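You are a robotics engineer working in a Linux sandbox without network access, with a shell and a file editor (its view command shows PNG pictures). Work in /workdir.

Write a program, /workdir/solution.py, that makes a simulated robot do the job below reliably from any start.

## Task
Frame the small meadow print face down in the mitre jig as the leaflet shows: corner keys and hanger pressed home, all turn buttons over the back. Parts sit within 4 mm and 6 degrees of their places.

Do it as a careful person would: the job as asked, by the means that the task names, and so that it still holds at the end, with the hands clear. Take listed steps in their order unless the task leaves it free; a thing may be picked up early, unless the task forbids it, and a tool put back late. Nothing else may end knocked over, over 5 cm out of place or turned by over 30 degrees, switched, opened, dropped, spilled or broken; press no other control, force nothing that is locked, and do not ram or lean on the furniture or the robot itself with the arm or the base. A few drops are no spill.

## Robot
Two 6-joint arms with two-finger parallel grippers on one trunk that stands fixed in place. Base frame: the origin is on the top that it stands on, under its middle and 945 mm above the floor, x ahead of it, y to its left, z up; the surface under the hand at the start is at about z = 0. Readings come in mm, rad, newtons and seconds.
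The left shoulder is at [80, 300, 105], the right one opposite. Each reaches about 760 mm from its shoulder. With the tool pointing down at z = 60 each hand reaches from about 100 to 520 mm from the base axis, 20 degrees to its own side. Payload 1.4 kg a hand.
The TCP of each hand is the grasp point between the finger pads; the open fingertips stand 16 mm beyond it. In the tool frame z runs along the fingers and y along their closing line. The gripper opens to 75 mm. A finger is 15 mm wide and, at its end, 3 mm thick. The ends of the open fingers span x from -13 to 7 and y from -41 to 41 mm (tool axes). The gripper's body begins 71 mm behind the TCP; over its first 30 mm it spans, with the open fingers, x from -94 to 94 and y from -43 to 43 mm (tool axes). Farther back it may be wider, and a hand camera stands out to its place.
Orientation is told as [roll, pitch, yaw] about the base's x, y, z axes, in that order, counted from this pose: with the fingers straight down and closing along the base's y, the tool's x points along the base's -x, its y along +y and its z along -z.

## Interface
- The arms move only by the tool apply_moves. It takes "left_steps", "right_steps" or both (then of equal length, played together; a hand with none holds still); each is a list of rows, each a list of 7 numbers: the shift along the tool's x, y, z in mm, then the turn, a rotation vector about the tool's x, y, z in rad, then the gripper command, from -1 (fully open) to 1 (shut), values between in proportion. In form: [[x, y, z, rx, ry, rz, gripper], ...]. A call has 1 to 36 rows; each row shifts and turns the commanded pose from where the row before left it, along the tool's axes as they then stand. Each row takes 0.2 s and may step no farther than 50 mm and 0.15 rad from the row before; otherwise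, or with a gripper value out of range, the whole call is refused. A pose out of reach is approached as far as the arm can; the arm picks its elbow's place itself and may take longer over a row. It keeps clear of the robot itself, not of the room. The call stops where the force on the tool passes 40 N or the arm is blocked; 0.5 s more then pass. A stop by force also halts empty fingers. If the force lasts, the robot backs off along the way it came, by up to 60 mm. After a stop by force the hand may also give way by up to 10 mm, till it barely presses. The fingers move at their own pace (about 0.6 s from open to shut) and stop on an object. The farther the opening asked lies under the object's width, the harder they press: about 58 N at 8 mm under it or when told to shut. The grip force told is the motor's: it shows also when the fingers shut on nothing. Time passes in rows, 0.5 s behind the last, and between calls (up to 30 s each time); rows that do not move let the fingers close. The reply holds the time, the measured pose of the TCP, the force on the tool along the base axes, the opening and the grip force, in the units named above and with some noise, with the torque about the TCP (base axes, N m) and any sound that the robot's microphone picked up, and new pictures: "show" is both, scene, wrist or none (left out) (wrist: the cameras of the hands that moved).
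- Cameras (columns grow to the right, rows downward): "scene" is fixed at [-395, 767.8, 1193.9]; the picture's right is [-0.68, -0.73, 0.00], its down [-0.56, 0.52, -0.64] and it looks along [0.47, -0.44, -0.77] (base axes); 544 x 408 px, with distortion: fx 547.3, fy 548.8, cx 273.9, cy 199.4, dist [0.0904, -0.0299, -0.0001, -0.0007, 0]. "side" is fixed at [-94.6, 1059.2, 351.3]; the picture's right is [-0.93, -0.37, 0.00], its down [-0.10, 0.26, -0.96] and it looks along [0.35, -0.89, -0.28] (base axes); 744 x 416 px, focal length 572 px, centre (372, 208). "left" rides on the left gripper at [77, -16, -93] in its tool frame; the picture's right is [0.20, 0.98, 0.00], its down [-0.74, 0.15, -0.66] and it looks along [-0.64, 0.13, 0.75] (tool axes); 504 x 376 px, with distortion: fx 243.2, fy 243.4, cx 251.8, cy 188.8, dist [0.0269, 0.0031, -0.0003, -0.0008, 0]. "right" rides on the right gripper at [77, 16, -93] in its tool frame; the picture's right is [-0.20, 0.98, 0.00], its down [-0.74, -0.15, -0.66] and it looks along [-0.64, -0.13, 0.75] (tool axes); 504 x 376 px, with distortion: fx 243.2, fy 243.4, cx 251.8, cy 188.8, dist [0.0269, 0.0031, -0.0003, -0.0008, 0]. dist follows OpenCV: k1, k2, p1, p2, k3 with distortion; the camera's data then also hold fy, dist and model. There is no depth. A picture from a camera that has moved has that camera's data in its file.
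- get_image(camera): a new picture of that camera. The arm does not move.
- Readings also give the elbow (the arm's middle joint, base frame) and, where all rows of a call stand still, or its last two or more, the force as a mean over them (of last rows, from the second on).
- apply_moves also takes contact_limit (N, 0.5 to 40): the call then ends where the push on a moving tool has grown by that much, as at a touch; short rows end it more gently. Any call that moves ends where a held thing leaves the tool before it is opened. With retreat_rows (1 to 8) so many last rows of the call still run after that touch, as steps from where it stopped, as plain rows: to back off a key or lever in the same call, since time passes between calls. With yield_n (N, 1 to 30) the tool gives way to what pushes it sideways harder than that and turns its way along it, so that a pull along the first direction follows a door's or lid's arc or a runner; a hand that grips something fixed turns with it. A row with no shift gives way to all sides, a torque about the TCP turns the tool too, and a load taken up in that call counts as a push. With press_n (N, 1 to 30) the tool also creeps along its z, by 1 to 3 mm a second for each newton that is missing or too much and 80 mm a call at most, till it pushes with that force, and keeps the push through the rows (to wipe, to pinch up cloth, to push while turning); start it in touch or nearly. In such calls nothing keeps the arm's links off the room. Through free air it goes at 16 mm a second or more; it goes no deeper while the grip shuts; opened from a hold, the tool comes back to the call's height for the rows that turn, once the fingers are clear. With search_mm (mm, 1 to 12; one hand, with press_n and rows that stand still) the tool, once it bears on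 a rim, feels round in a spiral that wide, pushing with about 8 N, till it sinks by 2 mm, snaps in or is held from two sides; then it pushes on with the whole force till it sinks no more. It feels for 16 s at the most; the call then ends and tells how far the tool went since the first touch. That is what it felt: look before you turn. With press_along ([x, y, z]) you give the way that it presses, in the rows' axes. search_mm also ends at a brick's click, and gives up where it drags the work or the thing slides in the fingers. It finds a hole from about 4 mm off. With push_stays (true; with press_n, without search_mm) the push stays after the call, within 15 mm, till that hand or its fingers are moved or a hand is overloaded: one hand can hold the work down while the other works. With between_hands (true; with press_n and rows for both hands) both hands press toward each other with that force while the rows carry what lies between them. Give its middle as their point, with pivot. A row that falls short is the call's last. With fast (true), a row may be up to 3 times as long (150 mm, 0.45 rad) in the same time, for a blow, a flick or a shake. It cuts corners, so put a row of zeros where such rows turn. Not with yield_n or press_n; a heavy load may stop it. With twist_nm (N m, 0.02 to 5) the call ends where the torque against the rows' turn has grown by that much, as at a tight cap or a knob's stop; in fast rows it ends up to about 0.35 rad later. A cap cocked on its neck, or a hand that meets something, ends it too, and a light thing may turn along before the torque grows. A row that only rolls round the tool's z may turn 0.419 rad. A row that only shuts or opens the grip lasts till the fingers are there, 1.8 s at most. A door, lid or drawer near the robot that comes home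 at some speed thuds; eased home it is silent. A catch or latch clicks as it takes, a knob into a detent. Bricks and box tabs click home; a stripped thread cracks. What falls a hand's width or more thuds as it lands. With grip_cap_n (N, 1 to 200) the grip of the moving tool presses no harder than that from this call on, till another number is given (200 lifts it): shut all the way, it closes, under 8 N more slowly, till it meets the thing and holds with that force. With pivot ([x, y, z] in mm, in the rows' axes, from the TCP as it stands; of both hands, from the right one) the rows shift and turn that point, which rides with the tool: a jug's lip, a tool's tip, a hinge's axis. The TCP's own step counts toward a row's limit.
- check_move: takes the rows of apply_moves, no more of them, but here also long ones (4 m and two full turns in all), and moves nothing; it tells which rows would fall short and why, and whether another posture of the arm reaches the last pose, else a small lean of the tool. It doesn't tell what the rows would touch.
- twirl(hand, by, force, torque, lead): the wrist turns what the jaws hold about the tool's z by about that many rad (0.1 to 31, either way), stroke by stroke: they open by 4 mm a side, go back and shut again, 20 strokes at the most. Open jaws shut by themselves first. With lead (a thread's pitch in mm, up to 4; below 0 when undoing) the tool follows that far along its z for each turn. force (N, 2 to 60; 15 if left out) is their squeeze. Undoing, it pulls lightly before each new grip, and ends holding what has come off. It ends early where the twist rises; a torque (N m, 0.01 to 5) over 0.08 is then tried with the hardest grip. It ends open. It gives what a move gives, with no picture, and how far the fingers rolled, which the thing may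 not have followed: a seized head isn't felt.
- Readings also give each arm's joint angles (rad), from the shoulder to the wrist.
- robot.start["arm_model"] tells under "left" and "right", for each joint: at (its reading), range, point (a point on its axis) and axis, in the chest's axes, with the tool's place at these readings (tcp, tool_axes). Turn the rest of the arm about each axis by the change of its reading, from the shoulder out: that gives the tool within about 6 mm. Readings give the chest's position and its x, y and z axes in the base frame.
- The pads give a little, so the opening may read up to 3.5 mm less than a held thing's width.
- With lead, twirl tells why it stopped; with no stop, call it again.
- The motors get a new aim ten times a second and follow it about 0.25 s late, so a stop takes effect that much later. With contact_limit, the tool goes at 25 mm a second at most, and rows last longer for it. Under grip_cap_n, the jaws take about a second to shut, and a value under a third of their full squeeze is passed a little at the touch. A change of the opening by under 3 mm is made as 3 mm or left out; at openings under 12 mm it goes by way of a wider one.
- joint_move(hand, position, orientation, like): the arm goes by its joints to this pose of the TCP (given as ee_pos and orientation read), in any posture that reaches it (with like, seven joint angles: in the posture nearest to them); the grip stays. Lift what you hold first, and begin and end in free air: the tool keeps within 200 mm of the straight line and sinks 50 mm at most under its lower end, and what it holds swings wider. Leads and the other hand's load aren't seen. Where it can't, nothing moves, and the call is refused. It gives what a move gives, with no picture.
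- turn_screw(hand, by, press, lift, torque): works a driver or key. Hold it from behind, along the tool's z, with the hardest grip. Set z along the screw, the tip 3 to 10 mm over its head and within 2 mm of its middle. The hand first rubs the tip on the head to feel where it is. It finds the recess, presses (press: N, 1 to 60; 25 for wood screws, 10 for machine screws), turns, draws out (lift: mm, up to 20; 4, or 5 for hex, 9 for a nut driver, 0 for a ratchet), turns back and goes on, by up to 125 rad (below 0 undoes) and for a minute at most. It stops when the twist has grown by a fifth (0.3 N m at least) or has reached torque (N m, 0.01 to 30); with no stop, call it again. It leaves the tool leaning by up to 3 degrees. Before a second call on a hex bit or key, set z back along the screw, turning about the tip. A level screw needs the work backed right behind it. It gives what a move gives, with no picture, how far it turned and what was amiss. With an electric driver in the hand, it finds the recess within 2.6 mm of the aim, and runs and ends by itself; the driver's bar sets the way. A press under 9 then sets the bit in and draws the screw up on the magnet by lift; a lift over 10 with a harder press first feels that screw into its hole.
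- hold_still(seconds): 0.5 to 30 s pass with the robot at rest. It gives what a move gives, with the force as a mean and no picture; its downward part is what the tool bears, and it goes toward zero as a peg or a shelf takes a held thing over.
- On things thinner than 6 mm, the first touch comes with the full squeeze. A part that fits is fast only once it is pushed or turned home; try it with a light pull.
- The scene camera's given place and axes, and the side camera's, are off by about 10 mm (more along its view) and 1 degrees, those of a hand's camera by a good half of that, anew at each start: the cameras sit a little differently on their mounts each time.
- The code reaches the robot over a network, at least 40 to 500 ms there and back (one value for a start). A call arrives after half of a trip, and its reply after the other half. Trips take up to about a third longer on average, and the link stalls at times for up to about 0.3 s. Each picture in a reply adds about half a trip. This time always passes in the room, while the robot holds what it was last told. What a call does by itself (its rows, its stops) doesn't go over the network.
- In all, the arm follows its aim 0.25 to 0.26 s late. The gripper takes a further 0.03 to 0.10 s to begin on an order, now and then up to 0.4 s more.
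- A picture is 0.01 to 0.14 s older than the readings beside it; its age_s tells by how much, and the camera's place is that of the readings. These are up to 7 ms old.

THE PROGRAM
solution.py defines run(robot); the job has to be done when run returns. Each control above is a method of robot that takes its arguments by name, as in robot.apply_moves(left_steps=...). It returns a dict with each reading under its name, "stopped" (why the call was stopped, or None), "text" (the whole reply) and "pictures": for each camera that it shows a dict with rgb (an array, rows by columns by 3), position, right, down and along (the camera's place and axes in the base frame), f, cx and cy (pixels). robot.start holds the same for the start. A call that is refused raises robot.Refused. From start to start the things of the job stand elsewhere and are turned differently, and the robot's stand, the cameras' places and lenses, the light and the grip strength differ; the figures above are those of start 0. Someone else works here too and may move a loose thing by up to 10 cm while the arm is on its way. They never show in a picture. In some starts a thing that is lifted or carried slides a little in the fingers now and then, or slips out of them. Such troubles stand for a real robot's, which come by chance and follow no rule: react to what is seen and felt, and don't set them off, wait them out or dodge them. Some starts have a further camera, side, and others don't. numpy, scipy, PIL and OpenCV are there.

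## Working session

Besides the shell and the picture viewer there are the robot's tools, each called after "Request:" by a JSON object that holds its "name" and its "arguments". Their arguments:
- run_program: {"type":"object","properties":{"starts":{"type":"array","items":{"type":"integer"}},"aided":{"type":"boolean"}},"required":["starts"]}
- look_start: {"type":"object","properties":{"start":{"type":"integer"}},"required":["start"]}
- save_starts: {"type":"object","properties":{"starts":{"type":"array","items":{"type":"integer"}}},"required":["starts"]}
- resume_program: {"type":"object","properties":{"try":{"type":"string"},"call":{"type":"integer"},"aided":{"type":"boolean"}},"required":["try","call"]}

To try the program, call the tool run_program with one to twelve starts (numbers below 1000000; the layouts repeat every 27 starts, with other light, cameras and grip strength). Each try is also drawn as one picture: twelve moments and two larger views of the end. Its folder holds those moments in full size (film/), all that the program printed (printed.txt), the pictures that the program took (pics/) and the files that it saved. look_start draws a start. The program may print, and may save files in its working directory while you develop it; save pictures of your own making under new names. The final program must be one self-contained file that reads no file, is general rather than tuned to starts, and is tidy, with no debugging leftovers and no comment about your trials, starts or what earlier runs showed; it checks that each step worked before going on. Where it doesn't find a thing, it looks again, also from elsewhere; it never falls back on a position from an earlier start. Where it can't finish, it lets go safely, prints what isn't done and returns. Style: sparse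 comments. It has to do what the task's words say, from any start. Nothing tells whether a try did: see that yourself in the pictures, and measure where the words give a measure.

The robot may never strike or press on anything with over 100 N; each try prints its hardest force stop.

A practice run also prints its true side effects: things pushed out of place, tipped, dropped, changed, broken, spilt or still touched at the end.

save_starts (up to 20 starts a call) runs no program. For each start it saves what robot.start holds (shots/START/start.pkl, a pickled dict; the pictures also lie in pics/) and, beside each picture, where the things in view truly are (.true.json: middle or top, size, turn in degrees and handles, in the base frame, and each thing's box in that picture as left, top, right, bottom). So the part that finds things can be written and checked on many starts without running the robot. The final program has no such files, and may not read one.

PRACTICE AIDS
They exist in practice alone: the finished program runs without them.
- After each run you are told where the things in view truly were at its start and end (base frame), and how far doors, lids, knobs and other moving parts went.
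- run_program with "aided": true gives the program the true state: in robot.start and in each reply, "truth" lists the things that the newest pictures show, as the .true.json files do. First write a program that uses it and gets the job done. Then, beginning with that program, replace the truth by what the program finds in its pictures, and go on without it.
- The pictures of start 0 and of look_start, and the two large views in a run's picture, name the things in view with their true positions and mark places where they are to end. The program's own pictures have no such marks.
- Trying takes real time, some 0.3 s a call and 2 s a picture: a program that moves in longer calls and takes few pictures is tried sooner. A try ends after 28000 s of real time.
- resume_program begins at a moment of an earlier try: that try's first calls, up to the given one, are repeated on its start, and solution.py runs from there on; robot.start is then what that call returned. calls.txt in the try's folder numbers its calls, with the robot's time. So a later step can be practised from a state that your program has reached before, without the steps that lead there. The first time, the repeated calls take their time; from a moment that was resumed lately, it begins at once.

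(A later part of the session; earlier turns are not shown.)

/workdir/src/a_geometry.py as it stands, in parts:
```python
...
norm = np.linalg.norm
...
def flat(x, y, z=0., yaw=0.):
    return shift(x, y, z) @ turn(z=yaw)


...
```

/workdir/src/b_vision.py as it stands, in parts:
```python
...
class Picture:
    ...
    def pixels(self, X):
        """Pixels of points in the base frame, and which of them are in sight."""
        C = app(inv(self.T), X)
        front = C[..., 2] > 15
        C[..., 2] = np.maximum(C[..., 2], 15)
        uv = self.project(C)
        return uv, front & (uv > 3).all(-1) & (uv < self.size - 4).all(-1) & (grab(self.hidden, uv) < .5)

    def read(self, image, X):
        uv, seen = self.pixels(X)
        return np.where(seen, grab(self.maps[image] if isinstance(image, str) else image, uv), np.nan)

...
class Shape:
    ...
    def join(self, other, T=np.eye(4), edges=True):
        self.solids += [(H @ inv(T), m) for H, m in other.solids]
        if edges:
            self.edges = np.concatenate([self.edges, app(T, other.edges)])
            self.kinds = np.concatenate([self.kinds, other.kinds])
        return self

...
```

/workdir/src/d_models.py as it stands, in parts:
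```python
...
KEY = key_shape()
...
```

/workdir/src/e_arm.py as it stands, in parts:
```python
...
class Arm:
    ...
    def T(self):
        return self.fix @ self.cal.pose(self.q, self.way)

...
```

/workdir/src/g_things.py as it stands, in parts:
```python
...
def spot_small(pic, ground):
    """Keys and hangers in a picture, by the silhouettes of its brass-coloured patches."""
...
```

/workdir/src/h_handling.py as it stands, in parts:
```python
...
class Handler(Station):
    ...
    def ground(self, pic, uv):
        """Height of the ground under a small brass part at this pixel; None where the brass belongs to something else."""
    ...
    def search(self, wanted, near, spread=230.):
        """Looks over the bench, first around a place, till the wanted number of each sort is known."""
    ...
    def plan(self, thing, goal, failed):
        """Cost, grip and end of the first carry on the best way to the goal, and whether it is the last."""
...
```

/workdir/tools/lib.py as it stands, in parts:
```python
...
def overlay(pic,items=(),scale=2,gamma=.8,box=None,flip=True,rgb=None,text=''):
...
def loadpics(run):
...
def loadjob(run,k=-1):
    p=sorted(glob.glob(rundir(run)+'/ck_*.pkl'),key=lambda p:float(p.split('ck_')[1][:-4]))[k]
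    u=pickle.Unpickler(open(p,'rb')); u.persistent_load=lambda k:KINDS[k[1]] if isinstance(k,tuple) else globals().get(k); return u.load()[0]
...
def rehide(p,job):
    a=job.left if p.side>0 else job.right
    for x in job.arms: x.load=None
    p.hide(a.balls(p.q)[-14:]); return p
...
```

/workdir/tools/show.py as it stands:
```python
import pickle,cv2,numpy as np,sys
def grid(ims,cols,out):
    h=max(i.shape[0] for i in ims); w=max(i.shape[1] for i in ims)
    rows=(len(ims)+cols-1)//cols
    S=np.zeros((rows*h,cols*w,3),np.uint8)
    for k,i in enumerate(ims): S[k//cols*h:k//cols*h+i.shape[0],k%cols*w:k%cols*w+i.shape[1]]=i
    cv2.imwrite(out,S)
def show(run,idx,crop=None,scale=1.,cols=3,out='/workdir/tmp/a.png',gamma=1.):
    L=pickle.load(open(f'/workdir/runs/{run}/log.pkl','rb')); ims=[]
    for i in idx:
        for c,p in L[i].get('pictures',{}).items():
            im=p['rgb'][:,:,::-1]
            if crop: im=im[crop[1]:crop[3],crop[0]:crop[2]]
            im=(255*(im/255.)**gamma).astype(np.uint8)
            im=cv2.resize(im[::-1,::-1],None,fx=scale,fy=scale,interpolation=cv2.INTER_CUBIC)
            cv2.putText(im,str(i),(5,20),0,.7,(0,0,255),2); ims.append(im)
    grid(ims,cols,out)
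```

View /workdir/tmp/a.png

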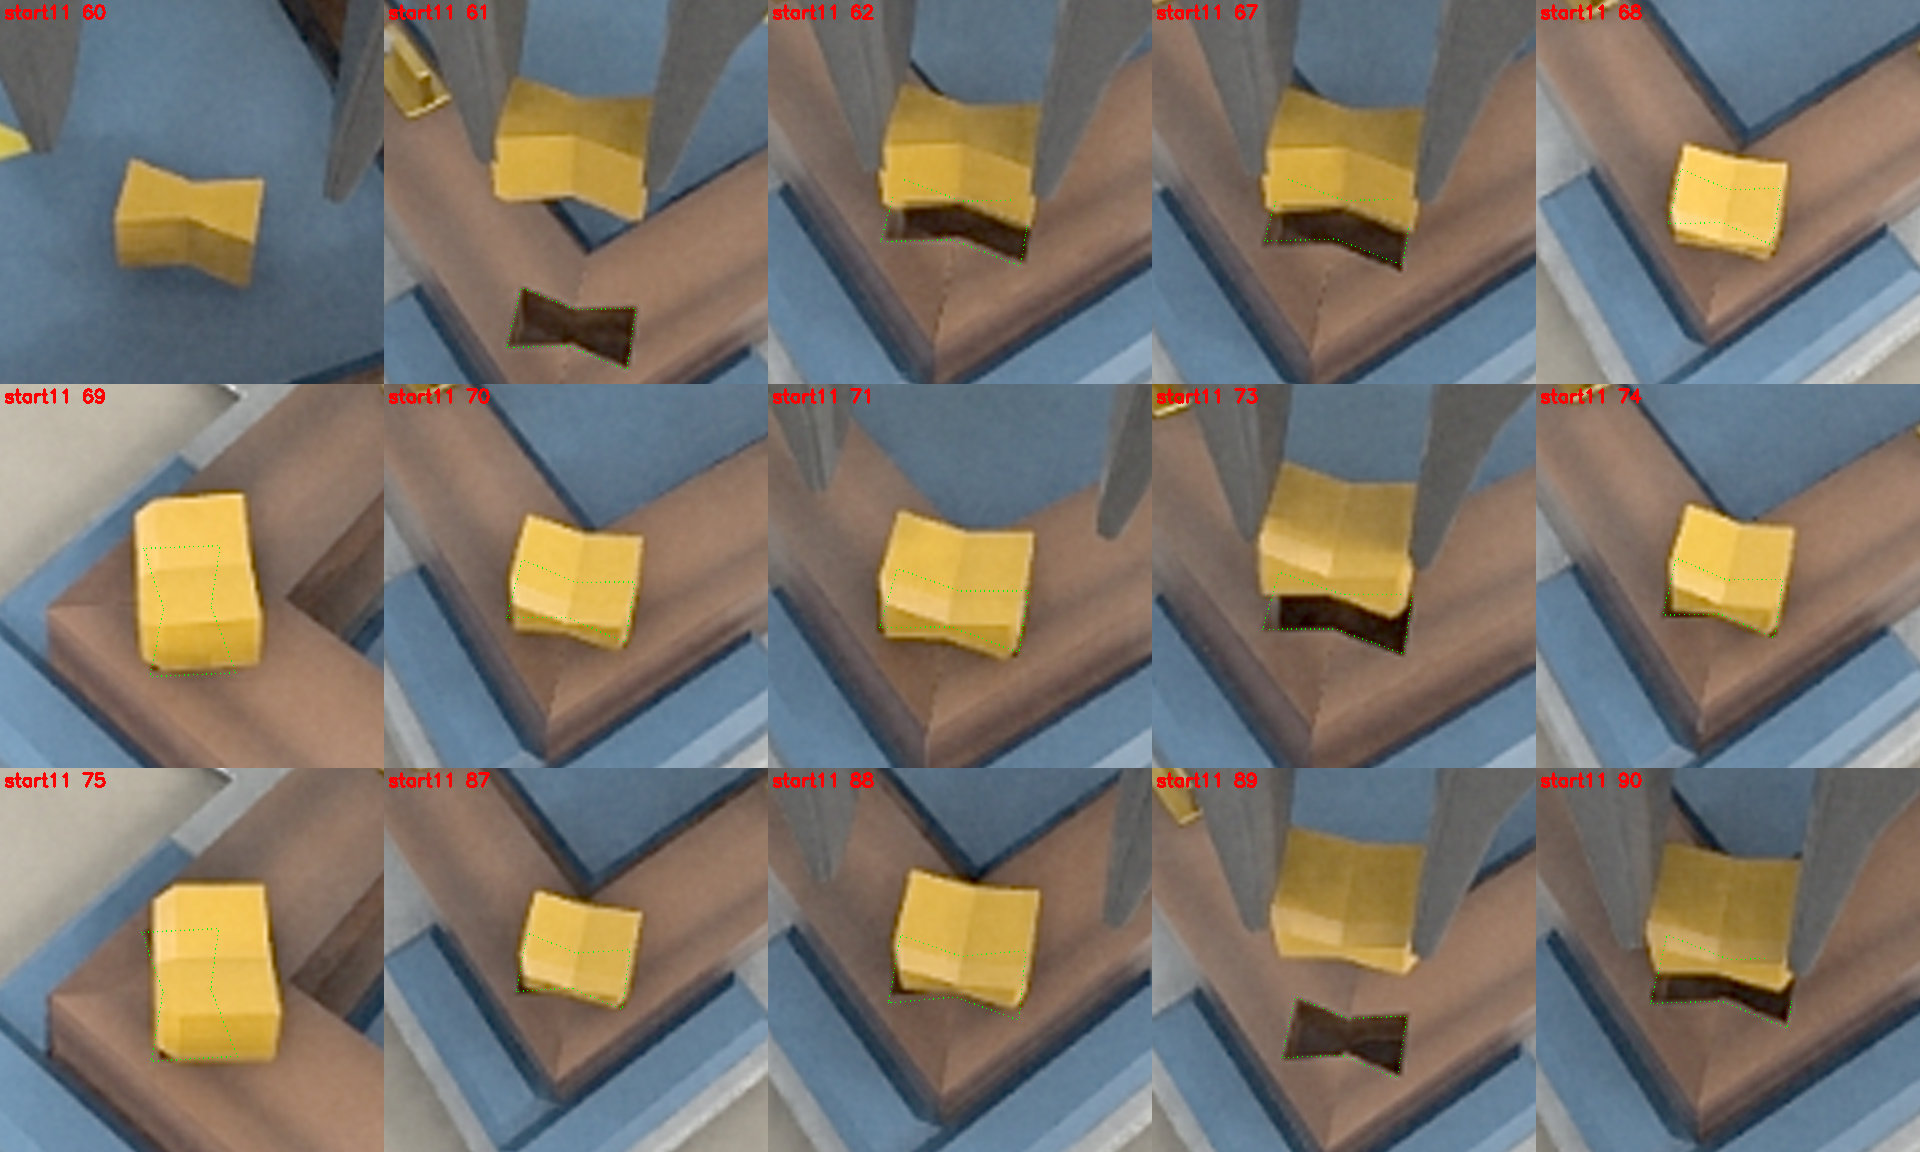

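```bash
cd /workdir && python - <<'EOF'
import re
for s in (1,4,5,11,13,19,26):
    L=open(f'runs/028_start{s}/log.txt').read().split('\n'); plan=''
    for i,l in enumerate(L):
        if ' plan ' in l: plan=l
        if 'dipped' in l and (s!=11 or int(l[1:].split()[0])<352):
            nxt=[x for x in L[i+1:i+12]]; out=[]
            for x in nxt:
                if 'anchor' in x or 'plan' in x or 'CHECK' in x: break
                v=re.findall(r'-?\d+\.\d*',x)
                if 'offset' in x: out.append(f'o{float(v[2]):.1f}/{float(v[8]):.0f}N')
                elif 'push' in x: out.append(f'p{float(v[6]):.1f}/{float(v[3]):.0f}N')
                elif 'snap' in x: out.append('SNAP')
            print(s,plan.split()[3],re.search(r'(left|right) \d+',plan).group(0),re.findall(r'\[.*?\]',plan)[2][:14],l.split(']')[2].split()[0],' '.join(out))
EOF
```

```text
1 key right 1 [374.93  15.17 -0.58 o-2.0/3N o-2.0/3N o-2.0/3N p36.5/6N p35.6/11N SNAP p34.3/15N
1 key right 0 [ 374.59 -185. -3.22 o-1.8/-0N o-1.8/-0N o-1.8/-0N p35.5/8N SNAP p33.6/14N
1 key right 5 [225.73  15.42 -1.62 o3.8/7N o-1.2/-0N o-1.2/-0N p35.6/1N p34.9/8N SNAP p33.1/13N
1 key right 5 [ 225.39 -184. -1.35 o4.5/7N o4.5/9N o4.5/9N o-0.1/-1N
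1 key right 5 [ 225.39 -184. -1.34 o4.5/8N o4.4/10N o4.4/10N o-1.6/-2N
1 key right 5 [ 225.39 -184. -1.71 o4.1/11N o4.2/8N o4.2/8N o-0.9/-1N
1 key right 5 [ 225.39 -184. -1.67 o4.1/9N o4.1/10N o4.1/10N o0.5/-2N
1 key right 5 [ 225.39 -184. -1.75 o3.9/8N o3.8/10N o3.8/10N o-0.2/-2N
1 key right 5 [ 225.39 -184. -7.06 o-4.7/1N o-4.7/1N o-4.7/1N p35.1/8N SNAP p33.5/18N
4 key right 6 [374.78  14.8  -3.14 o-3.5/1N o-3.5/1N o-3.5/1N p35.3/9N p33.8/10N SNAP p31.9/14N
4 key right 5 [ 374.23 -185. -4.37 o-2.0/0N o-2.0/0N o-2.0/0N p34.5/7N p32.6/13N SNAP p30.5/20N
4 key right 9 [225.58  15.21 -4.95 o-3.7/-0N o-3.7/-0N o-3.7/-0N p35.3/2N p34.3/8N SNAP p32.2/11N
4 key left 4 [ 225.04 -184. -3.4 o-3.7/2N o-3.7/2N o-3.7/2N p36.0/3N p35.3/6N p34.4/9N p33.6/12N p33.1/15N p32.4/18N SNAP p31.3/19N
4 hanger right 0 [321.91 -85.15 -0.49 o0.4/5N o0.4/5N o0.4/5N
5 key right 6 [374.88  15.54 -1.53 o4.1/7N o3.1/1N p33.6/6N p33.2/10N p33.0/11N p32.8/10N p32.8/11N p32.7/12N p32.6/14N o3.6/-1N o-1.0/-2N
5 key right 6 [374.88  15.54 -4.25 o-2.3/2N o-2.3/2N o-2.3/2N p35.5/7N p34.6/11N SNAP p33.0/16N
5 key right 0 [ 374.26 -184. -4.1 o-1.7/0N o-1.7/0N o-1.7/0N p35.4/4N p34.7/8N SNAP p33.0/14N
5 key right 6 [225.68  16.   -3.96 o1.2/1N o1.2/1N p34.0/1N p33.3/8N p33.2/10N p33.0/12N p32.9/15N o-4.3/-3N p36.1/3N p35.4/9N SNAP
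5 key right 4 [ 225.06 -184. -3.85 o-1.8/0N o-1.8/0N o-1.8/0N p34.9/7N SNAP p33.2/16N
5 hanger right 15 [321.97 -84.4  -4.02 o1.2/2N o1.2/2N p35.2/7N p34.8/10N p34.5/12N SNAP p33.5/13N o0.1/-2N
11 key left 0 [374.67 214.67 -4.99 o-3.3/0N o-3.3/0N o-3.3/0N p34.7/8N SNAP p32.9/14N
11 key right 9 [374.55  14.47 -2.27 o-2.1/1N o-2.1/1N o-2.1/1N p35.6/5N p34.9/8N p34.0/10N p33.3/14N SNAP p31.9/18N
11 key left 5 [225.47 214.75 -2.16 o3.7/6N o3.7/8N o3.7/8N o0.0/1N
13 key right 6 [375.08  14.81 -1.55 o4.2/8N o0.4/1N o0.4/1N p35.6/6N p35.0/11N SNAP p33.7/15N
13 key right 0 [ 374.28 -185. -4.14 o-1.1/-0N o-1.1/-0N o-1.1/-0N p34.9/8N p34.5/12N SNAP p32.7/19N
13 key right 5 [225.88  15.41 -5.09 o-1.9/-1N o-1.9/-1N o-1.9/-1N p34.6/8N SNAP p33.2/14N
13 key right 5 [ 225.08 -184. -0.74 o4.9/11N o5.0/8N o5.0/8N o-0.5/-1N
13 key right 5 [ 225.08 -184. -1.17 o4.6/10N o4.9/7N o4.9/7N o0.1/-3N
13 key right 5 [ 225.08 -184. -1.76 o3.9/10N o4.2/5N o4.2/5N o-1.1/-3N
13 key right 5 [ 225.08 -184. -1.5 o4.1/11N o4.4/6N o4.4/6N o-1.2/-1N
13 key right 5 [ 225.08 -184. -2.14 o3.6/9N o3.9/7N o3.9/7N o0.8/-2N
13 key right 5 [ 225.08 -184. -4.0 o-1.3/0N o-1.3/0N o-1.3/0N p34.6/4N SNAP p33.0/14N
19 key left 1 [375.06  15.16 -4.42 o-2.8/1N o-2.8/1N o-2.8/1N p35.4/2N p34.4/6N p33.2/11N p32.0/15N SNAP p30.8/18N
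19 key right 0 [ 374.8  -185. -3.37 o-2.1/1N o-2.1/1N o-2.1/1N p35.8/4N p34.9/11N SNAP p32.8/16N
19 key right 5 [225.86  15.36 -3.91 o-1.0/1N o-1.0/1N o-1.0/1N p34.7/8N SNAP p33.2/14N
19 key left 4 [ 225.6  -184. -4.94 o-4.3/2N o-4.3/2N o-4.3/2N p34.8/4N p33.9/8N p33.1/10N p32.1/14N p31.3/16N SNAP p29.7/18N
19 hanger right 0 [322.33 -84.87 -1.07 o4.2/7N o-0.4/3N o-0.4/3N
19 hanger right 15 [322.33 -84.87 -0.37 o1.1/6N o1.1/6N p33.9/9N p33.4/13N SNAP p32.3/13N o-0.2/6N
26 key right 8 [374.84 215.08 -7.57 o-3.3/0N o-3.3/0N o-3.3/0N p38.1/2N p37.5/5N p37.2/9N p35.9/11N p35.1/12N p34.3/14N p33.8/18N SNAP
26 key right 9 [374.69  14.88 -1.72 o-3.2/4N o-3.2/4N o-3.2/4N p35.2/6N p33.2/12N SNAP p31.8/14N
26 key left 5 [225.64 215.19 -1.62 o4.3/10N o4.4/9N o4.4/9N o-0.5/-0N
26 key left 5 [225.64 215.19 -2.07 o3.7/10N o3.6/8N o3.6/8N o-0.3/-2N
26 key left 5 [225.64 215.19 -1.85 o4.0/7N o4.2/7N o4.2/7N o-0.1/-1N
26 key left 5 [225.64 215.19 -2.16 o3.8/8N o3.5/10N p39.9/13N p39.8/15N o3.7/8N o-0.2/-2N
26 key left 5 [225.64 215.19 -2.67 o3.7/8N o3.3/10N p39.7/12N p39.5/15N o3.3/10N o0.3/1N
26 key left 5 [225.64 215.19 -2.73 o3.5/8N o3.1/8N p39.6/13N p39.6/17N o3.0/11N o0.5/-2N
26 key left 5 [225.64 215.19 -3.03 o3.5/6N o-3.6/2N o-3.6/2N p34.6/8N SNAP p32.6/18N
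26 key left 5 [225.49  14.99 -3.5 o-2.8/1N o-2.8/1N o-2.8/1N p35.3/3N p34.6/10N SNAP p33.0/15N
26 hanger left 4 [322.17 115.02 -2.52 o-0.0/2N o-0.0/2N o-0.0/2N
```

```bash
cd /workdir && cat > tmp/t_v.py <<'EOF'
exec(open('/workdir/tools/lib.py').read())
ims=[]
P=loadpics('028_start7'); j=loadjob('028_start7',1); print(len(P))
X=np.array([[103,-151,8.]])
for i in range(40,64):
    p=P[i]; uv,ok=p.pixels(X)
    if ok[0]:
        rehide(p,j); ok2=p.pixels(X)[1][0]
        f=spot_small(p,j.ground)
        print(i,p.side,uv.round(),ok2,round(norm(p.T[:3,3]-X[0])),[(t.kind.name,t.T[:2,3].round()) for t in f], j.ground(p,uv[0]))
        ims.append(overlay(p,[(KEY,flat(103,-151,0,-64-45))],scale=1,text=i))
P=loadpics('028_start8')
for i in range(41,61): ims.append(overlay(P[i],[],scale=1,text=i))
grid([cv2.resize(i,None,fx=.75,fy=.75) for i in ims],5,'tmp/a.png')
EOF
rm -f tmp/a.png; python tmp/t_v.py
```

```text
63
43 1 [[ 29. 237.]] True 515 [] 0.0
44 -1 [[ 97. 115.]] True 315 [('key', array([ 103., -152.]))] 0.0
46 1 [[181. 121.]] True 428 [] 0.0
48 -1 [[ 42. 215.]] True 342 [('key', array([ 103., -152.]))] 0.0
54 -1 [[332. 142.]] True 314 [('key', array([ 259., -115.])), ('key', array([ 104., -152.]))] 0.0
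63 -1 [[282.  25.]] True 263 [('key', array([ 105., -153.])), ('key', array([ 259., -117.]))] 0.0
```

View /workdir/tmp/a.png

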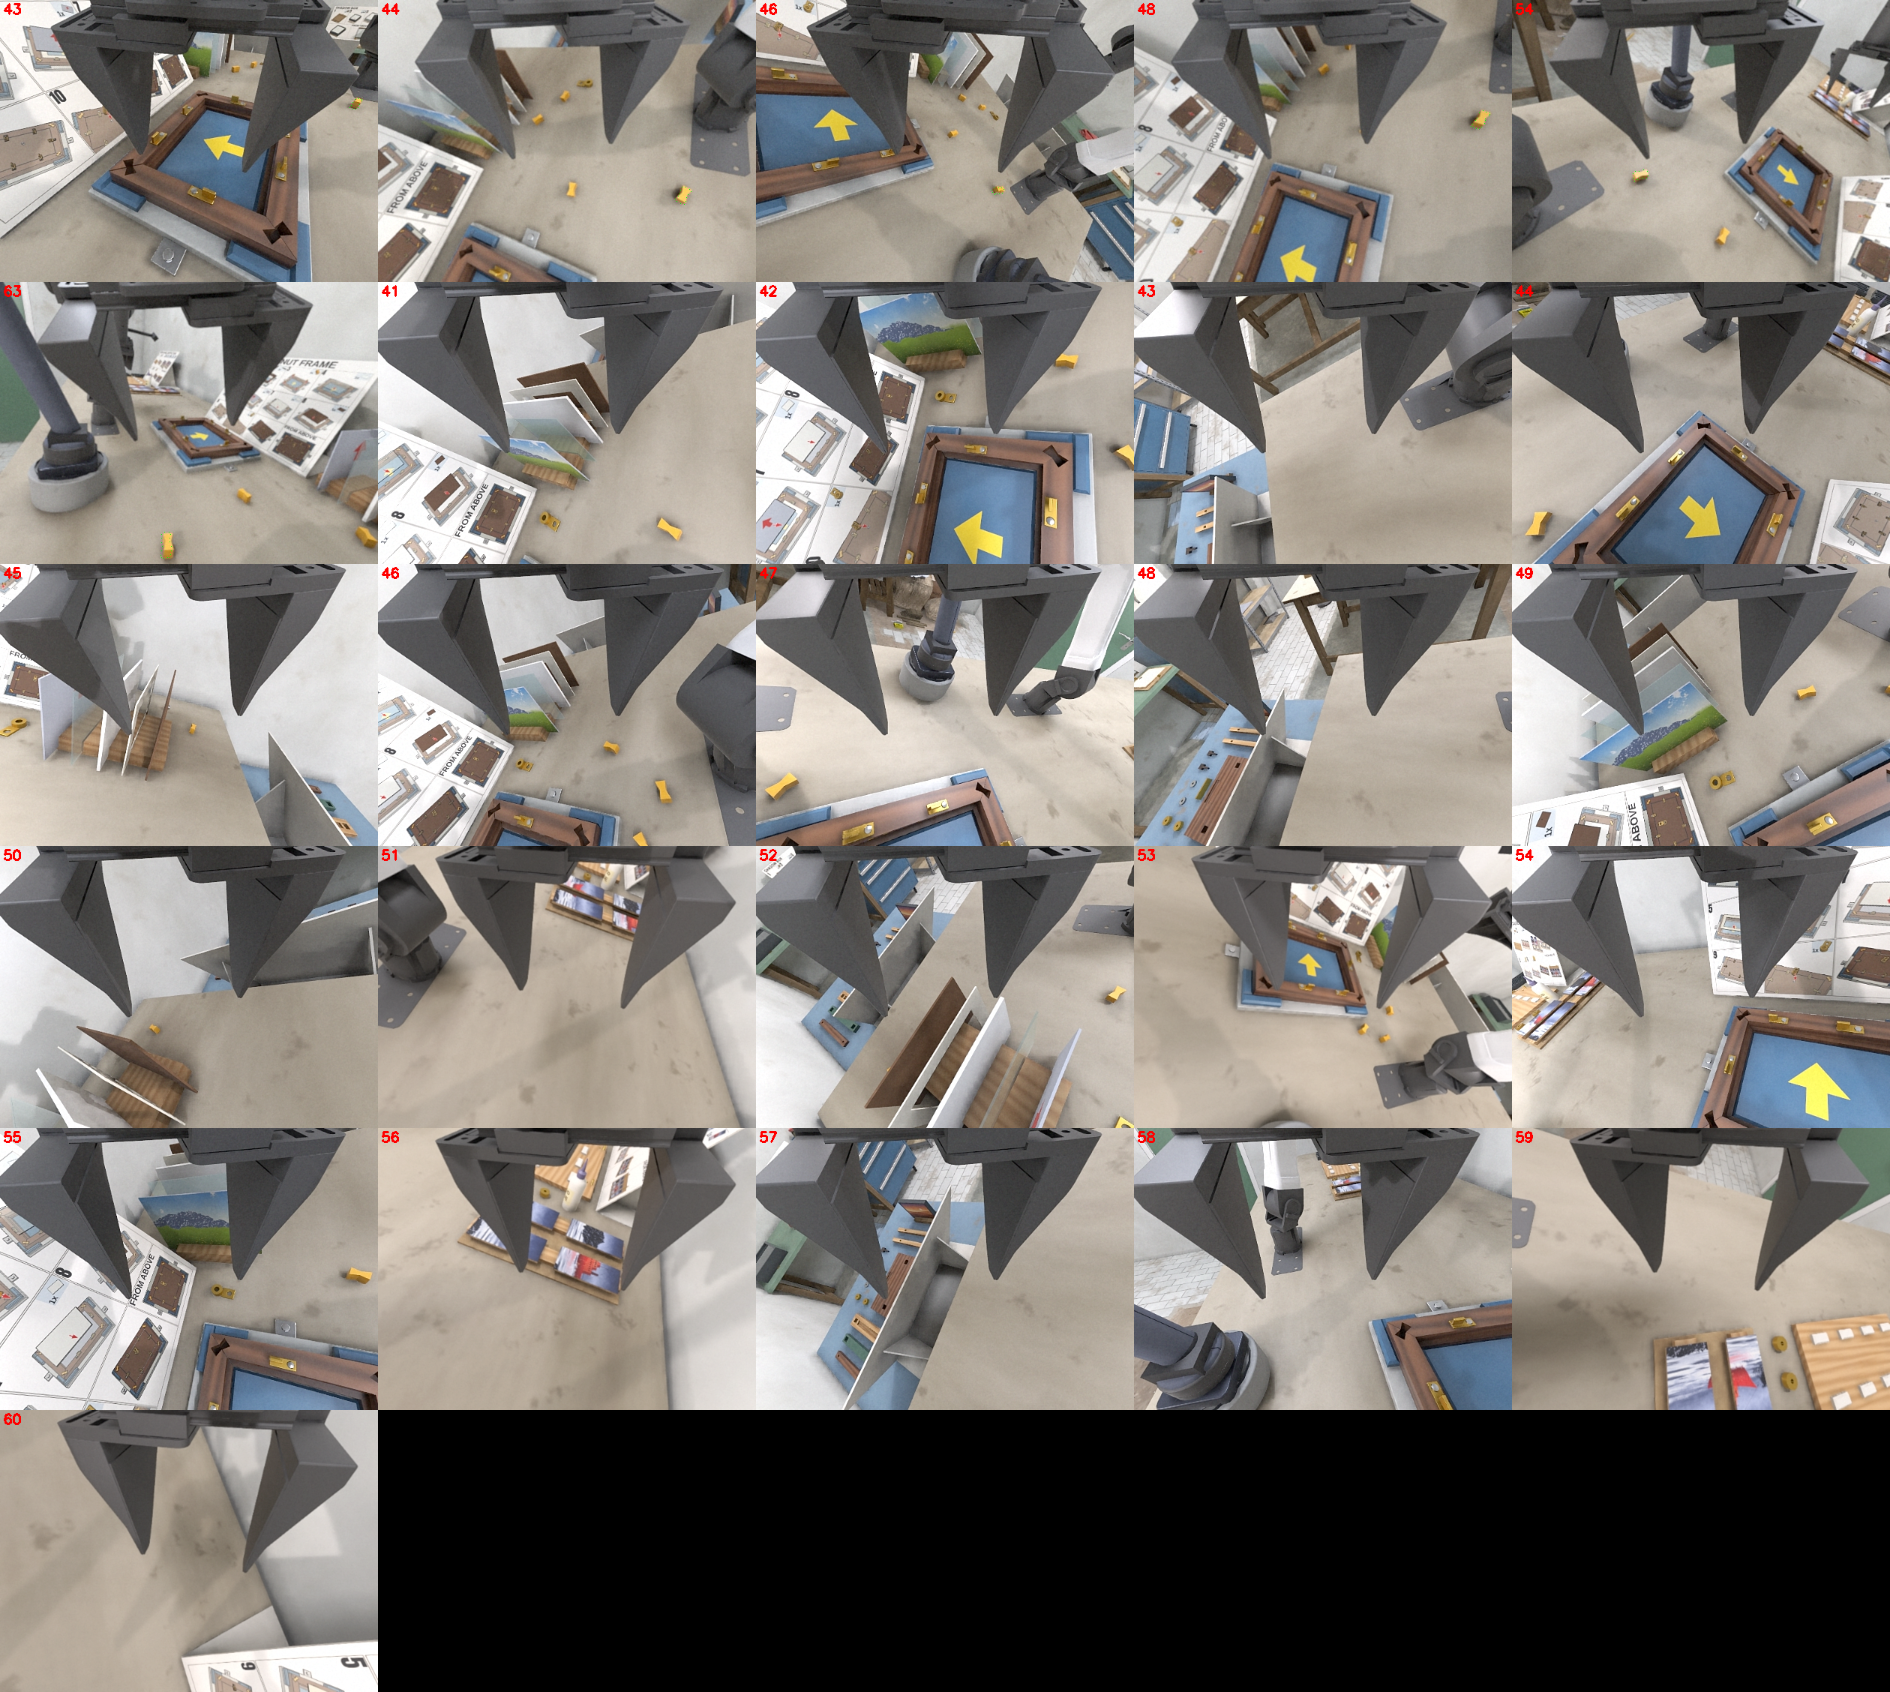

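```bash
cd /workdir && wc -l src/*.py && cat src/a_geometry.py src/b_vision.py
```

```text
   105 src/a_geometry.py
   300 src/b_vision.py
    98 src/c_kinematics.py
    78 src/d_models.py
   357 src/e_arm.py
   124 src/f_job.py
   172 src/g_things.py
   369 src/h_handling.py
    85 src/i_frame.py
   202 src/j_sheets.py
   116 src/k_finish.py
    56 src/z_dev.py
  2062 total
"""Frames the small meadow print face down in the mitre jig, as the leaflet shows.

Lengths are in mm, poses are 4 x 4 matrices in the base frame with z = 0 on the bench.
"""
import itertools
from collections import Counter

import cv2
import numpy as np
from scipy.spatial import ConvexHull
from scipy.spatial.transform import Rotation

# ---------------------------------------------------------------- geometry

norm = np.linalg.norm
rad = np.radians
DOWN = np.diag([-1., 1., -1.])
UP = np.array([0., 0., 1.])


class Failed(Exception):
    """A step did not work."""


def rot(v):
    return cv2.Rodrigues(np.array(v, float))[0]


def rotvec(R):
    return Rotation.from_matrix(R).as_rotvec()


def pose(p=(0, 0, 0), R=np.eye(3)):
    T = np.eye(4)
    T[:3, :3], T[:3, 3] = R, p
    return T


def inv(T):
    return pose(-T[:3, :3].T @ T[:3, 3], T[:3, :3].T)


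def app(T, X):
    return np.asarray(X, float) @ T[:3, :3].T + T[:3, 3]


def twist(v):
    return pose(v[:3], rot(v[3:]))


def untwist(T):
    return np.r_[T[:3, 3], rotvec(T[:3, :3])]


def shift(x=0., y=0., z=0.):
    return pose((x, y, z))


def turn(x=0., y=0., z=0.):
    """Turns by these degrees about x, then y, then z."""
    return pose(R=rot([0, 0, rad(z)]) @ rot([0, rad(y), 0]) @ rot([rad(x), 0, 0]))


def flat(x, y, z=0., yaw=0.):
    return shift(x, y, z) @ turn(z=yaw)


def yaw_of(T):
    return np.degrees(np.arctan2(T[1, 0], T[0, 0]))


def wrap(a, period=360.):
    return (a + period / 2) % period - period / 2


def downward(p, yaw=0., pitch=0., roll=0.):
    """Tool pose with the fingers down; pitch swings them away from the camera's side."""
    return pose(p) @ turn(roll, -pitch, yaw) @ pose(R=DOWN)


def blend(A, B, t):
    return pose(A[:3, 3] + t * (B[:3, 3] - A[:3, 3]), A[:3, :3] @ rot(t * rotvec(A[:3, :3].T @ B[:3, :3])))


def apart(A, B):
    """Distance and angle in degrees between two poses."""
    c = (np.trace(A[:3, :3].T @ B[:3, :3]) - 1) / 2
    return norm(A[:3, 3] - B[:3, 3]), np.degrees(np.arccos(np.clip(c, -1, 1)))


def ramp(x, a, b):
    return np.clip((x - a) / (b - a), 0, 1)


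def robust_fit(fun, x, scale, prior, iters=3, weights=1.):
    """Gauss-Newton with Cauchy weights and a prior around zero; gives x, residuals, information."""
    for _ in range(iters):
        r = fun(x)
        J = np.stack([(fun(x + e) - r) / 1e-4 for e in np.eye(len(x)) * 1e-4], 1)
        w = weights / (1 + (r / scale) ** 2)
        H = J.T @ (J * w[:, None])
        x = x - np.linalg.solve(H + np.diag(1 / prior ** 2), J.T @ (w * r) + x / prior ** 2)
    return x, fun(x), H


# ---------------------------------------------------------------- pictures and model fitting

def grab(im, uv):
    shape = uv.shape[:-1]
    uv = uv.reshape(shape[0], -1, 2).astype(np.float32)
    out = cv2.remap(im, uv[..., 0], uv[..., 1], cv2.INTER_LINEAR, borderMode=cv2.BORDER_REPLICATE)
    return out.reshape(shape + im.shape[2:])


def covered(D, balls):
    """Which rays from the origin meet one of these balls (x, y, z, radius)."""
    C = balls[:, :3]
    return (D @ C.T / norm(D, axis=-1)[..., None] > np.sqrt(np.maximum((C * C).sum(1) - balls[:, 3] ** 2, 0))).any(-1)


class Picture:
    """A hand camera's picture, with maps of how much each pixel looks like each material."""

    def __init__(self, data, mount, opening, T=np.eye(4)):
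        self.f = np.array([data['f'], data.get('fy', data['f'])])
        self.c = np.array([data['cx'], data['cy']])
        self.k = np.array(data.get('dist', np.zeros(5)), float)
        self.T, self.mount, self.opening = T, mount, opening
        self.im = data['rgb'].astype(np.float32)
        self.size = np.array(self.im.shape[1::-1])
        own = self.hand_mask()
        grey = np.median(self.im[cv2.erode(own, np.ones((15, 15))) > 0], 0) + 4
        self.hidden = cv2.dilate(own, np.ones((7, 7))).astype(np.float32)
        smooth = (cv2.GaussianBlur(self.im, (0, 0), .7) + 4) * grey.mean() / grey * [.985, .985, 1.03]
        r, g, b = np.log(smooth).transpose(2, 0, 1).astype(np.float32)
        self.red, self.warm, self.light = r - g, g - b, g - np.log(grey.mean())
        yellow = np.maximum(ramp(g - b, .42, .62) * ramp(r - g, .62, .52), ramp(g - b - 1.5 * abs(r - g), .1, .2)) * ramp(r - g, -.15, -.05)
        self.maps = {
            'blue': ramp(b - r, .2, .36),
            'yellow': yellow,
            'wood': ramp(r - g - .7 * np.clip(g - b, -.06, .1), .075, .155) * (1 - yellow),
            'finger': ramp(self.light, .62, .42) * ramp(np.hypot(r - g, g - b + .04), .2, .12),
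        }
        self.maps['solid'] = self.maps['wood'] + yellow
        self.maps['metal'] = 1 - self.maps['solid']
        self.maps['slot'], self.maps['paper'] = -self.light, 2 * self.light
        glare = ramp(cv2.GaussianBlur(self.im, (0, 0), .7).max(2), 205, 225) * ramp(g - b, -.02, .02)
        pale = np.maximum(glare, .45 * ramp(g - b, .12, .26))
        self.maps['brass'] = np.maximum(yellow, pale * cv2.dilate(cv2.erode(yellow, np.ones((2, 2))), np.ones((25, 25))))

    def project(self, X):
        x, y = X[..., 0] / X[..., 2], X[..., 1] / X[..., 2]
        r, k = np.minimum(x * x + y * y, 3), self.k
        g = 1 + r * (k[0] + r * (k[1] + r * k[4]))
        return np.stack([x * g + 2 * k[2] * x * y + k[3] * (r + 2 * x * x),
                         y * g + k[2] * (r + 2 * y * y) + 2 * k[3] * x * y], -1) * self.f + self.c

    def ray(self, uv):
        uv = np.asarray(uv, float)
        X = np.concatenate([(uv - self.c) / self.f, np.ones(uv.shape[:-1] + (1,))], -1)
        for _ in range(4):
            X[..., :2] += (uv - self.project(X)) / self.f
        return X

    def on_level(self, uv, z):
        d = self.ray(uv) @ self.T[:3, :3].T
        return self.T[:3, 3] + d * ((z - self.T[2, 3]) / np.minimum(d[..., 2:], -1e-3))

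    def pixels(self, X):
        """Pixels of points in the base frame, and which of them are in sight."""
        C = app(inv(self.T), X)
        front = C[..., 2] > 15
        C[..., 2] = np.maximum(C[..., 2], 15)
        uv = self.project(C)
        return uv, front & (uv > 3).all(-1) & (uv < self.size - 4).all(-1) & (grab(self.hidden, uv) < .5)

    def read(self, image, X):
        uv, seen = self.pixels(X)
        return np.where(seen, grab(self.maps[image] if isinstance(image, str) else image, uv), np.nan)

    def hand_mask(self):
        mask = np.zeros(self.im.shape[:2], np.uint8)
        parts = [(P + [0, self.opening / 2, 0]) * [1, s, 1] for P in FINGER_PARTS for s in (1, -1)]
        parts.append(np.array([(x, y, z) for x, z in ((9, -58), (9, -90), (-60, -58), (-60, -100))
                               for y in (-self.opening / 2 - 27, self.opening / 2 + 27)]))
        for P in parts:
            uv = self.project(app(inv(self.mount), P))
            cv2.fillConvexPoly(mask, cv2.convexHull(uv.round().astype(np.int32)), 1)
        return mask

    def hide(self, balls):
        D = self.ray(np.stack(np.meshgrid(np.arange(2, self.size[0], 4), np.arange(2, self.size[1], 4)), -1))
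        mask = covered(D, moved(inv(self.T), balls)).astype(np.float32)
        self.hidden = np.maximum(self.hidden, cv2.resize(mask, tuple(self.size)))

    def blobs(self, material, least):
        mask = (self.maps[material] > .5) & (self.hidden < .5)
        n, labels, stats, _ = cv2.connectedComponentsWithStats(mask.astype(np.uint8))
        return [np.argwhere(labels == i)[:, ::-1].astype(float) for i in range(1, n) if stats[i, 4] >= least]


def hull(V):
    e = ConvexHull(V).equations
    return e[np.unique(e.round(4), axis=0, return_index=True)[1]]


def cast(H, origin, D, grow=0.):
    """Distance along each ray to a convex solid."""
    d = D @ H[:, :3].T
    t = -(H[:, :3] @ origin + H[:, 3] - grow) / np.where(abs(d) < 1e-9, 1e-9, d)
    near, far = np.where(d < 0, t, -np.inf).max(-1), np.where(d >= 0, t, np.inf).min(-1)
    return np.where((near < far) & (near > 0), near, np.inf)


def ring(points, z):
    return [(x, y, z) for x, y in points]


def rect(x0, x1, y0, y1, inset=0.):
    (x0, x1), (y0, y1) = sorted((x0, x1)), sorted((y0, y1))
    return [(x0 + inset, y0 + inset), (x1 - inset, y0 + inset), (x1 - inset, y1 - inset), (x0 + inset, y1 - inset)]


def circle(r, x=0., y=0., n=16):
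    return [(x + r * np.cos(a), y + r * np.sin(a)) for a in np.arange(n) * 2 * np.pi / n]


def prism(points, z0, z1):
    return ring(points, z0), ring(points, z1)


class Shape:
    """Convex solids of known materials; their outlines are what is matched in pictures."""

    def __init__(self):
        self.edges, self.kinds, self.solids = np.zeros((0, 2, 3)), np.array([], str), []

    def add(self, material, *rings, edges=True):
        rings = [np.array(r, float) for r in rings]
        self.solids.append((hull(np.vstack(rings)), material))
        if edges:
            E = [(r[i - 1], r[i]) for r in rings for i in range(len(r))]
            E += [pair for a, b in zip(rings, rings[1:]) for pair in zip(a, b)]
            self.edges = np.concatenate([self.edges, [e for e in E if norm(e[1] - e[0]) > .1]])
            self.kinds = np.concatenate([self.kinds, [material] * (len(self.edges) - len(self.kinds))])
        return self

    def join(self, other, T=np.eye(4), edges=True):
        self.solids += [(H @ inv(T), m) for H, m in other.solids]
        if edges:
            self.edges = np.concatenate([self.edges, app(T, other.edges)])
            self.kinds = np.concatenate([self.kinds, other.kinds])
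        return self

    def among(self, T, others):
        """This shape at T, together with the solids of other (shape, pose) pairs that may hide it."""
        scene = Shape().join(self)
        for shape, at in others:
            scene.join(shape, inv(T) @ at, False)
        return scene

    def seen_material(self, T, D):
        """Material met by camera rays D; T takes the shape into the camera's frame."""
        origin, D = inv(T)[:3, 3], D @ T[:3, :3]
        depth = [cast(H, origin, D) for H, _ in self.solids] + [np.full(len(D), 1e9)]
        return np.array([m for _, m in self.solids] + ['none'])[np.argmin(depth, 0)]

    def outline(self, pic, T, gap=3.):
        """Visible points where a material ends: points, pixels, outward normals, their edges' numbers."""
        ends = app(T, self.edges)
        ends[..., 2] = np.maximum(ends[..., 2], 15)
        count = np.clip(norm(pic.project(ends[:, 1]) - pic.project(ends[:, 0]), axis=1) / gap, 1, 100).astype(int)
        i = np.repeat(np.arange(len(count)), count)
        t = np.concatenate([(np.arange(n) + .5) / n for n in count])
        along = self.edges[i, 1] - self.edges[i, 0]
        X = self.edges[i, 0] + along * t[:, None]
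        C = app(T, X)
        C[:, 2] = np.maximum(C[:, 2], 1)
        uv = pic.project(C)
        d = pic.project(C + along @ T[:3, :3].T * 1e-4) - uv
        N = d[:, ::-1] * [1, -1] / (norm(d, axis=1)[:, None] + 1e-12)
        ok = (C[:, 2] > 15) & (uv > 4).all(1) & (uv < pic.size - 5).all(1) & (grab(pic.hidden, uv) < .5)
        origin = inv(T)[:3, 3]
        depth = norm(X - origin, axis=1)
        for H, _ in self.solids:
            ok[ok] = cast(H, origin, (X[ok] - origin) / depth[ok, None], -.03) > depth[ok] - .4
        X, uv, N, i = X[ok], uv[ok], N[ok], i[ok]
        a, b, far_a, far_b = [self.seen_material(T, pic.ray(uv + k * N)) == self.kinds[i] for k in (-.3, .3, -2, 2)]
        ok = (a != b) & (far_a == a) & (far_b == b)
        return X[ok], uv[ok], (N * np.where(a, 1, -1)[:, None])[ok], i[ok]


def find_edges(pic, uv, N, kinds, reach, avoid_hand=True):
    """Seeks along each normal for the step at which the material ends."""
    ks = np.arange(-reach - 3, reach + 3.01, .5)
    P = uv[:, None] + ks[None, :, None] * N[:, None]
    side = N[:, None, ::-1] * [1, -1]
    colour = (grab(pic.im, P) + grab(pic.im, P + side) + grab(pic.im, P - side)) / 3
    step = norm(colour[:, 8:-4] - colour[:, 4:-8], axis=2)
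    inside = np.zeros(P.shape[:2], np.float32)
    for kind in set(kinds):
        inside[kinds == kind] = grab(pic.maps[kind], P[kinds == kind]) if kind in pic.maps else -.1 * ks
    score = np.sqrt(step) * np.clip(inside[:, 2:-10] - inside[:, 11:-1], 0, 1) * np.exp(-.5 * (ks[6:-6] / reach) ** 2)
    if avoid_hand:
        score *= grab(pic.hidden, P[:, 6:-6]) < .5
    score[:, 1:-1] *= (step[:, 1:-1] >= step[:, 2:]) & (step[:, 1:-1] > step[:, :-2])
    k, j = score[:, 1:-1].argmax(1) + 1, np.arange(len(uv))
    a, b, c = step[j, k - 1], step[j, k], step[j, k + 1]
    offset = ks[6:-6][k] + np.clip(.25 * (a - c) / np.minimum(a - 2 * b + c, -1e-6), -.5, .5)
    return score[j, k] > 1.3, uv + offset[:, None] * N


class Fit:
    """Pose of a shape in some pictures; slack is the expected error in x, y, z (mm) and about them (degrees)."""

    def __init__(self, pics, shape, T, slack, reaches=(10, 6, 3, 2)):
        slack = np.r_[slack[:3], rad(slack[3:])]
        free = slack > 0
        x = np.zeros(free.sum())
        self.T, self.share, self.count = T, 0., 0

        def posed(x):
            v = np.zeros(6)
            v[free] = x
            return T @ twist(v)

        for reach in reaches:
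            found, sought, met, weights = [], [], [], []
            for pic in pics:
                X, uv, N, i = shape.outline(pic, inv(pic.T) @ posed(x))
                if len(X):
                    kinds = shape.kinds[i]
                    ok, at = find_edges(pic, uv, N, kinds, reach)
                    weights += list(1 / (.1 * np.bincount(i[ok])[i[ok]] + .2))  # the points of one edge err together
                    found.append((pic, inv(pic.T), X[ok], N[ok], at[ok]))
                    sought += list(kinds)
                    met += list(kinds[ok])
            if sum(len(f[2]) for f in found) < 8:
                self.share, self.count = 0., 0
                return

            def errors(x):
                P = posed(x)
                return np.concatenate([((pic.project(app(C @ P, X)) - at) * N).sum(1) for pic, C, X, N, at in found])

            x, r, self.information = robust_fit(errors, x, reach / 4, slack[free], weights=np.array(weights))
            self.T, self.count = posed(x), int((abs(r) < 1).sum())
            met = np.array(met)[abs(r) < 1]
            self.share = min([self.count / len(sought)] + [((met == k).sum() + 8) / sought.count(k) + .1 for k in set(sought)])


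def best_fit(pics, shape, starts, slack, reaches=(6, 4, 3, 2), good=.85):
    """The first good fit from these starting poses, or else the best."""
    best = None
    for T in starts:
        fit = Fit(pics, shape, T, slack, reaches)
        best = fit if best is None or fit.share > best.share + .02 else best
        if best.share > good:
            break
    return best


# ---------------------------------------------------------------- the gripper as its camera sees it

FINGER_OUTER = np.array([(5.2, 3.67, 12.1), (5.4, 7.49, -10.4), (5.4, 8.59, -14.4), (5.7, 17.86, -37), (5.2, 24, -50.8)])
FINGER_INNER = np.array([(3.5, .56, 15.2), (-5.7, .6, 15.5), (-9.5, .59, 11.9), (-18.7, .5, .9), (-34.5, 1.56, -16.6),
                         (-50.3, 2.6, -34.7)])
FINGER_PARTS = [np.array([(5.5, 0, 16), (-6, 0, 16), (5.5, 3, 16), (-6, 3, 16), (5.5, 0, -14), (5.5, 8.6, -14),
                          (-32, 1, -14), (-32, 6, -14)]),
                np.array([(5.5, 0, -14), (5.5, 8.6, -14), (-32, 1, -14), (5.5, 1, -62), (5.5, 25, -62), (5.5, 24, -50),
                          (-72, 3, -58)])]
TIP = 16.


def nominal_mount(side):
    along = np.array([-.644, .133 * side, .753])
    right = np.array([along[1], -along[0], 0]) / norm(along[:2])
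    along /= norm(along)
    return pose((77, -16 * side, -93), np.stack([right, np.cross(along, right), along], 1))


def fit_mount(pics, side):
    """The camera's pose on the gripper, from the outlines of the empty fingers."""
    x, t = np.zeros(6), (np.arange(12)[:, None] + .5) / 12
    for reach in (45, 30, 20, 10, 5, 3, 2):
        found, T = [], inv(nominal_mount(side) @ twist(x))
        for pic, sign, (line, out) in itertools.product(pics, (1, -1), ((FINGER_OUTER, 1), (FINGER_INNER, -1))):
            line = (line + [0, pic.opening / 2, 0]) * [1, sign, 1]
            X = np.vstack([a + (b - a) * t for a, b in zip(line, line[1:])])
            uv = pic.project(app(T, X))
            d = pic.project(app(T, X + np.repeat(np.diff(line, axis=0), len(t), 0) * 1e-3)) - uv
            N = d[:, ::-1] * [1, -1] / norm(d, axis=1)[:, None]
            N *= np.sign(N[:, :1]) * sign * out
            ok, at = find_edges(pic, uv, N, np.full(len(X), 'finger'), reach, False)
            ok &= (at > 2).all(1) & (at < pic.size - 3).all(1)
            found.append((pic, X[ok], N[ok], at[ok]))

        def errors(x):
            T = inv(nominal_mount(side) @ twist(x))
            return np.concatenate([((pic.project(app(T, X)) - at) * N).sum(1) for pic, X, N, at in found])

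        x, r, H = robust_fit(errors, x, reach / 4, np.r_[[6.] * 3, [.015] * 3] / max(1, reach / 5))
    return nominal_mount(side) @ twist(x), (abs(r) < 1).sum() / (216 * len(pics))
```

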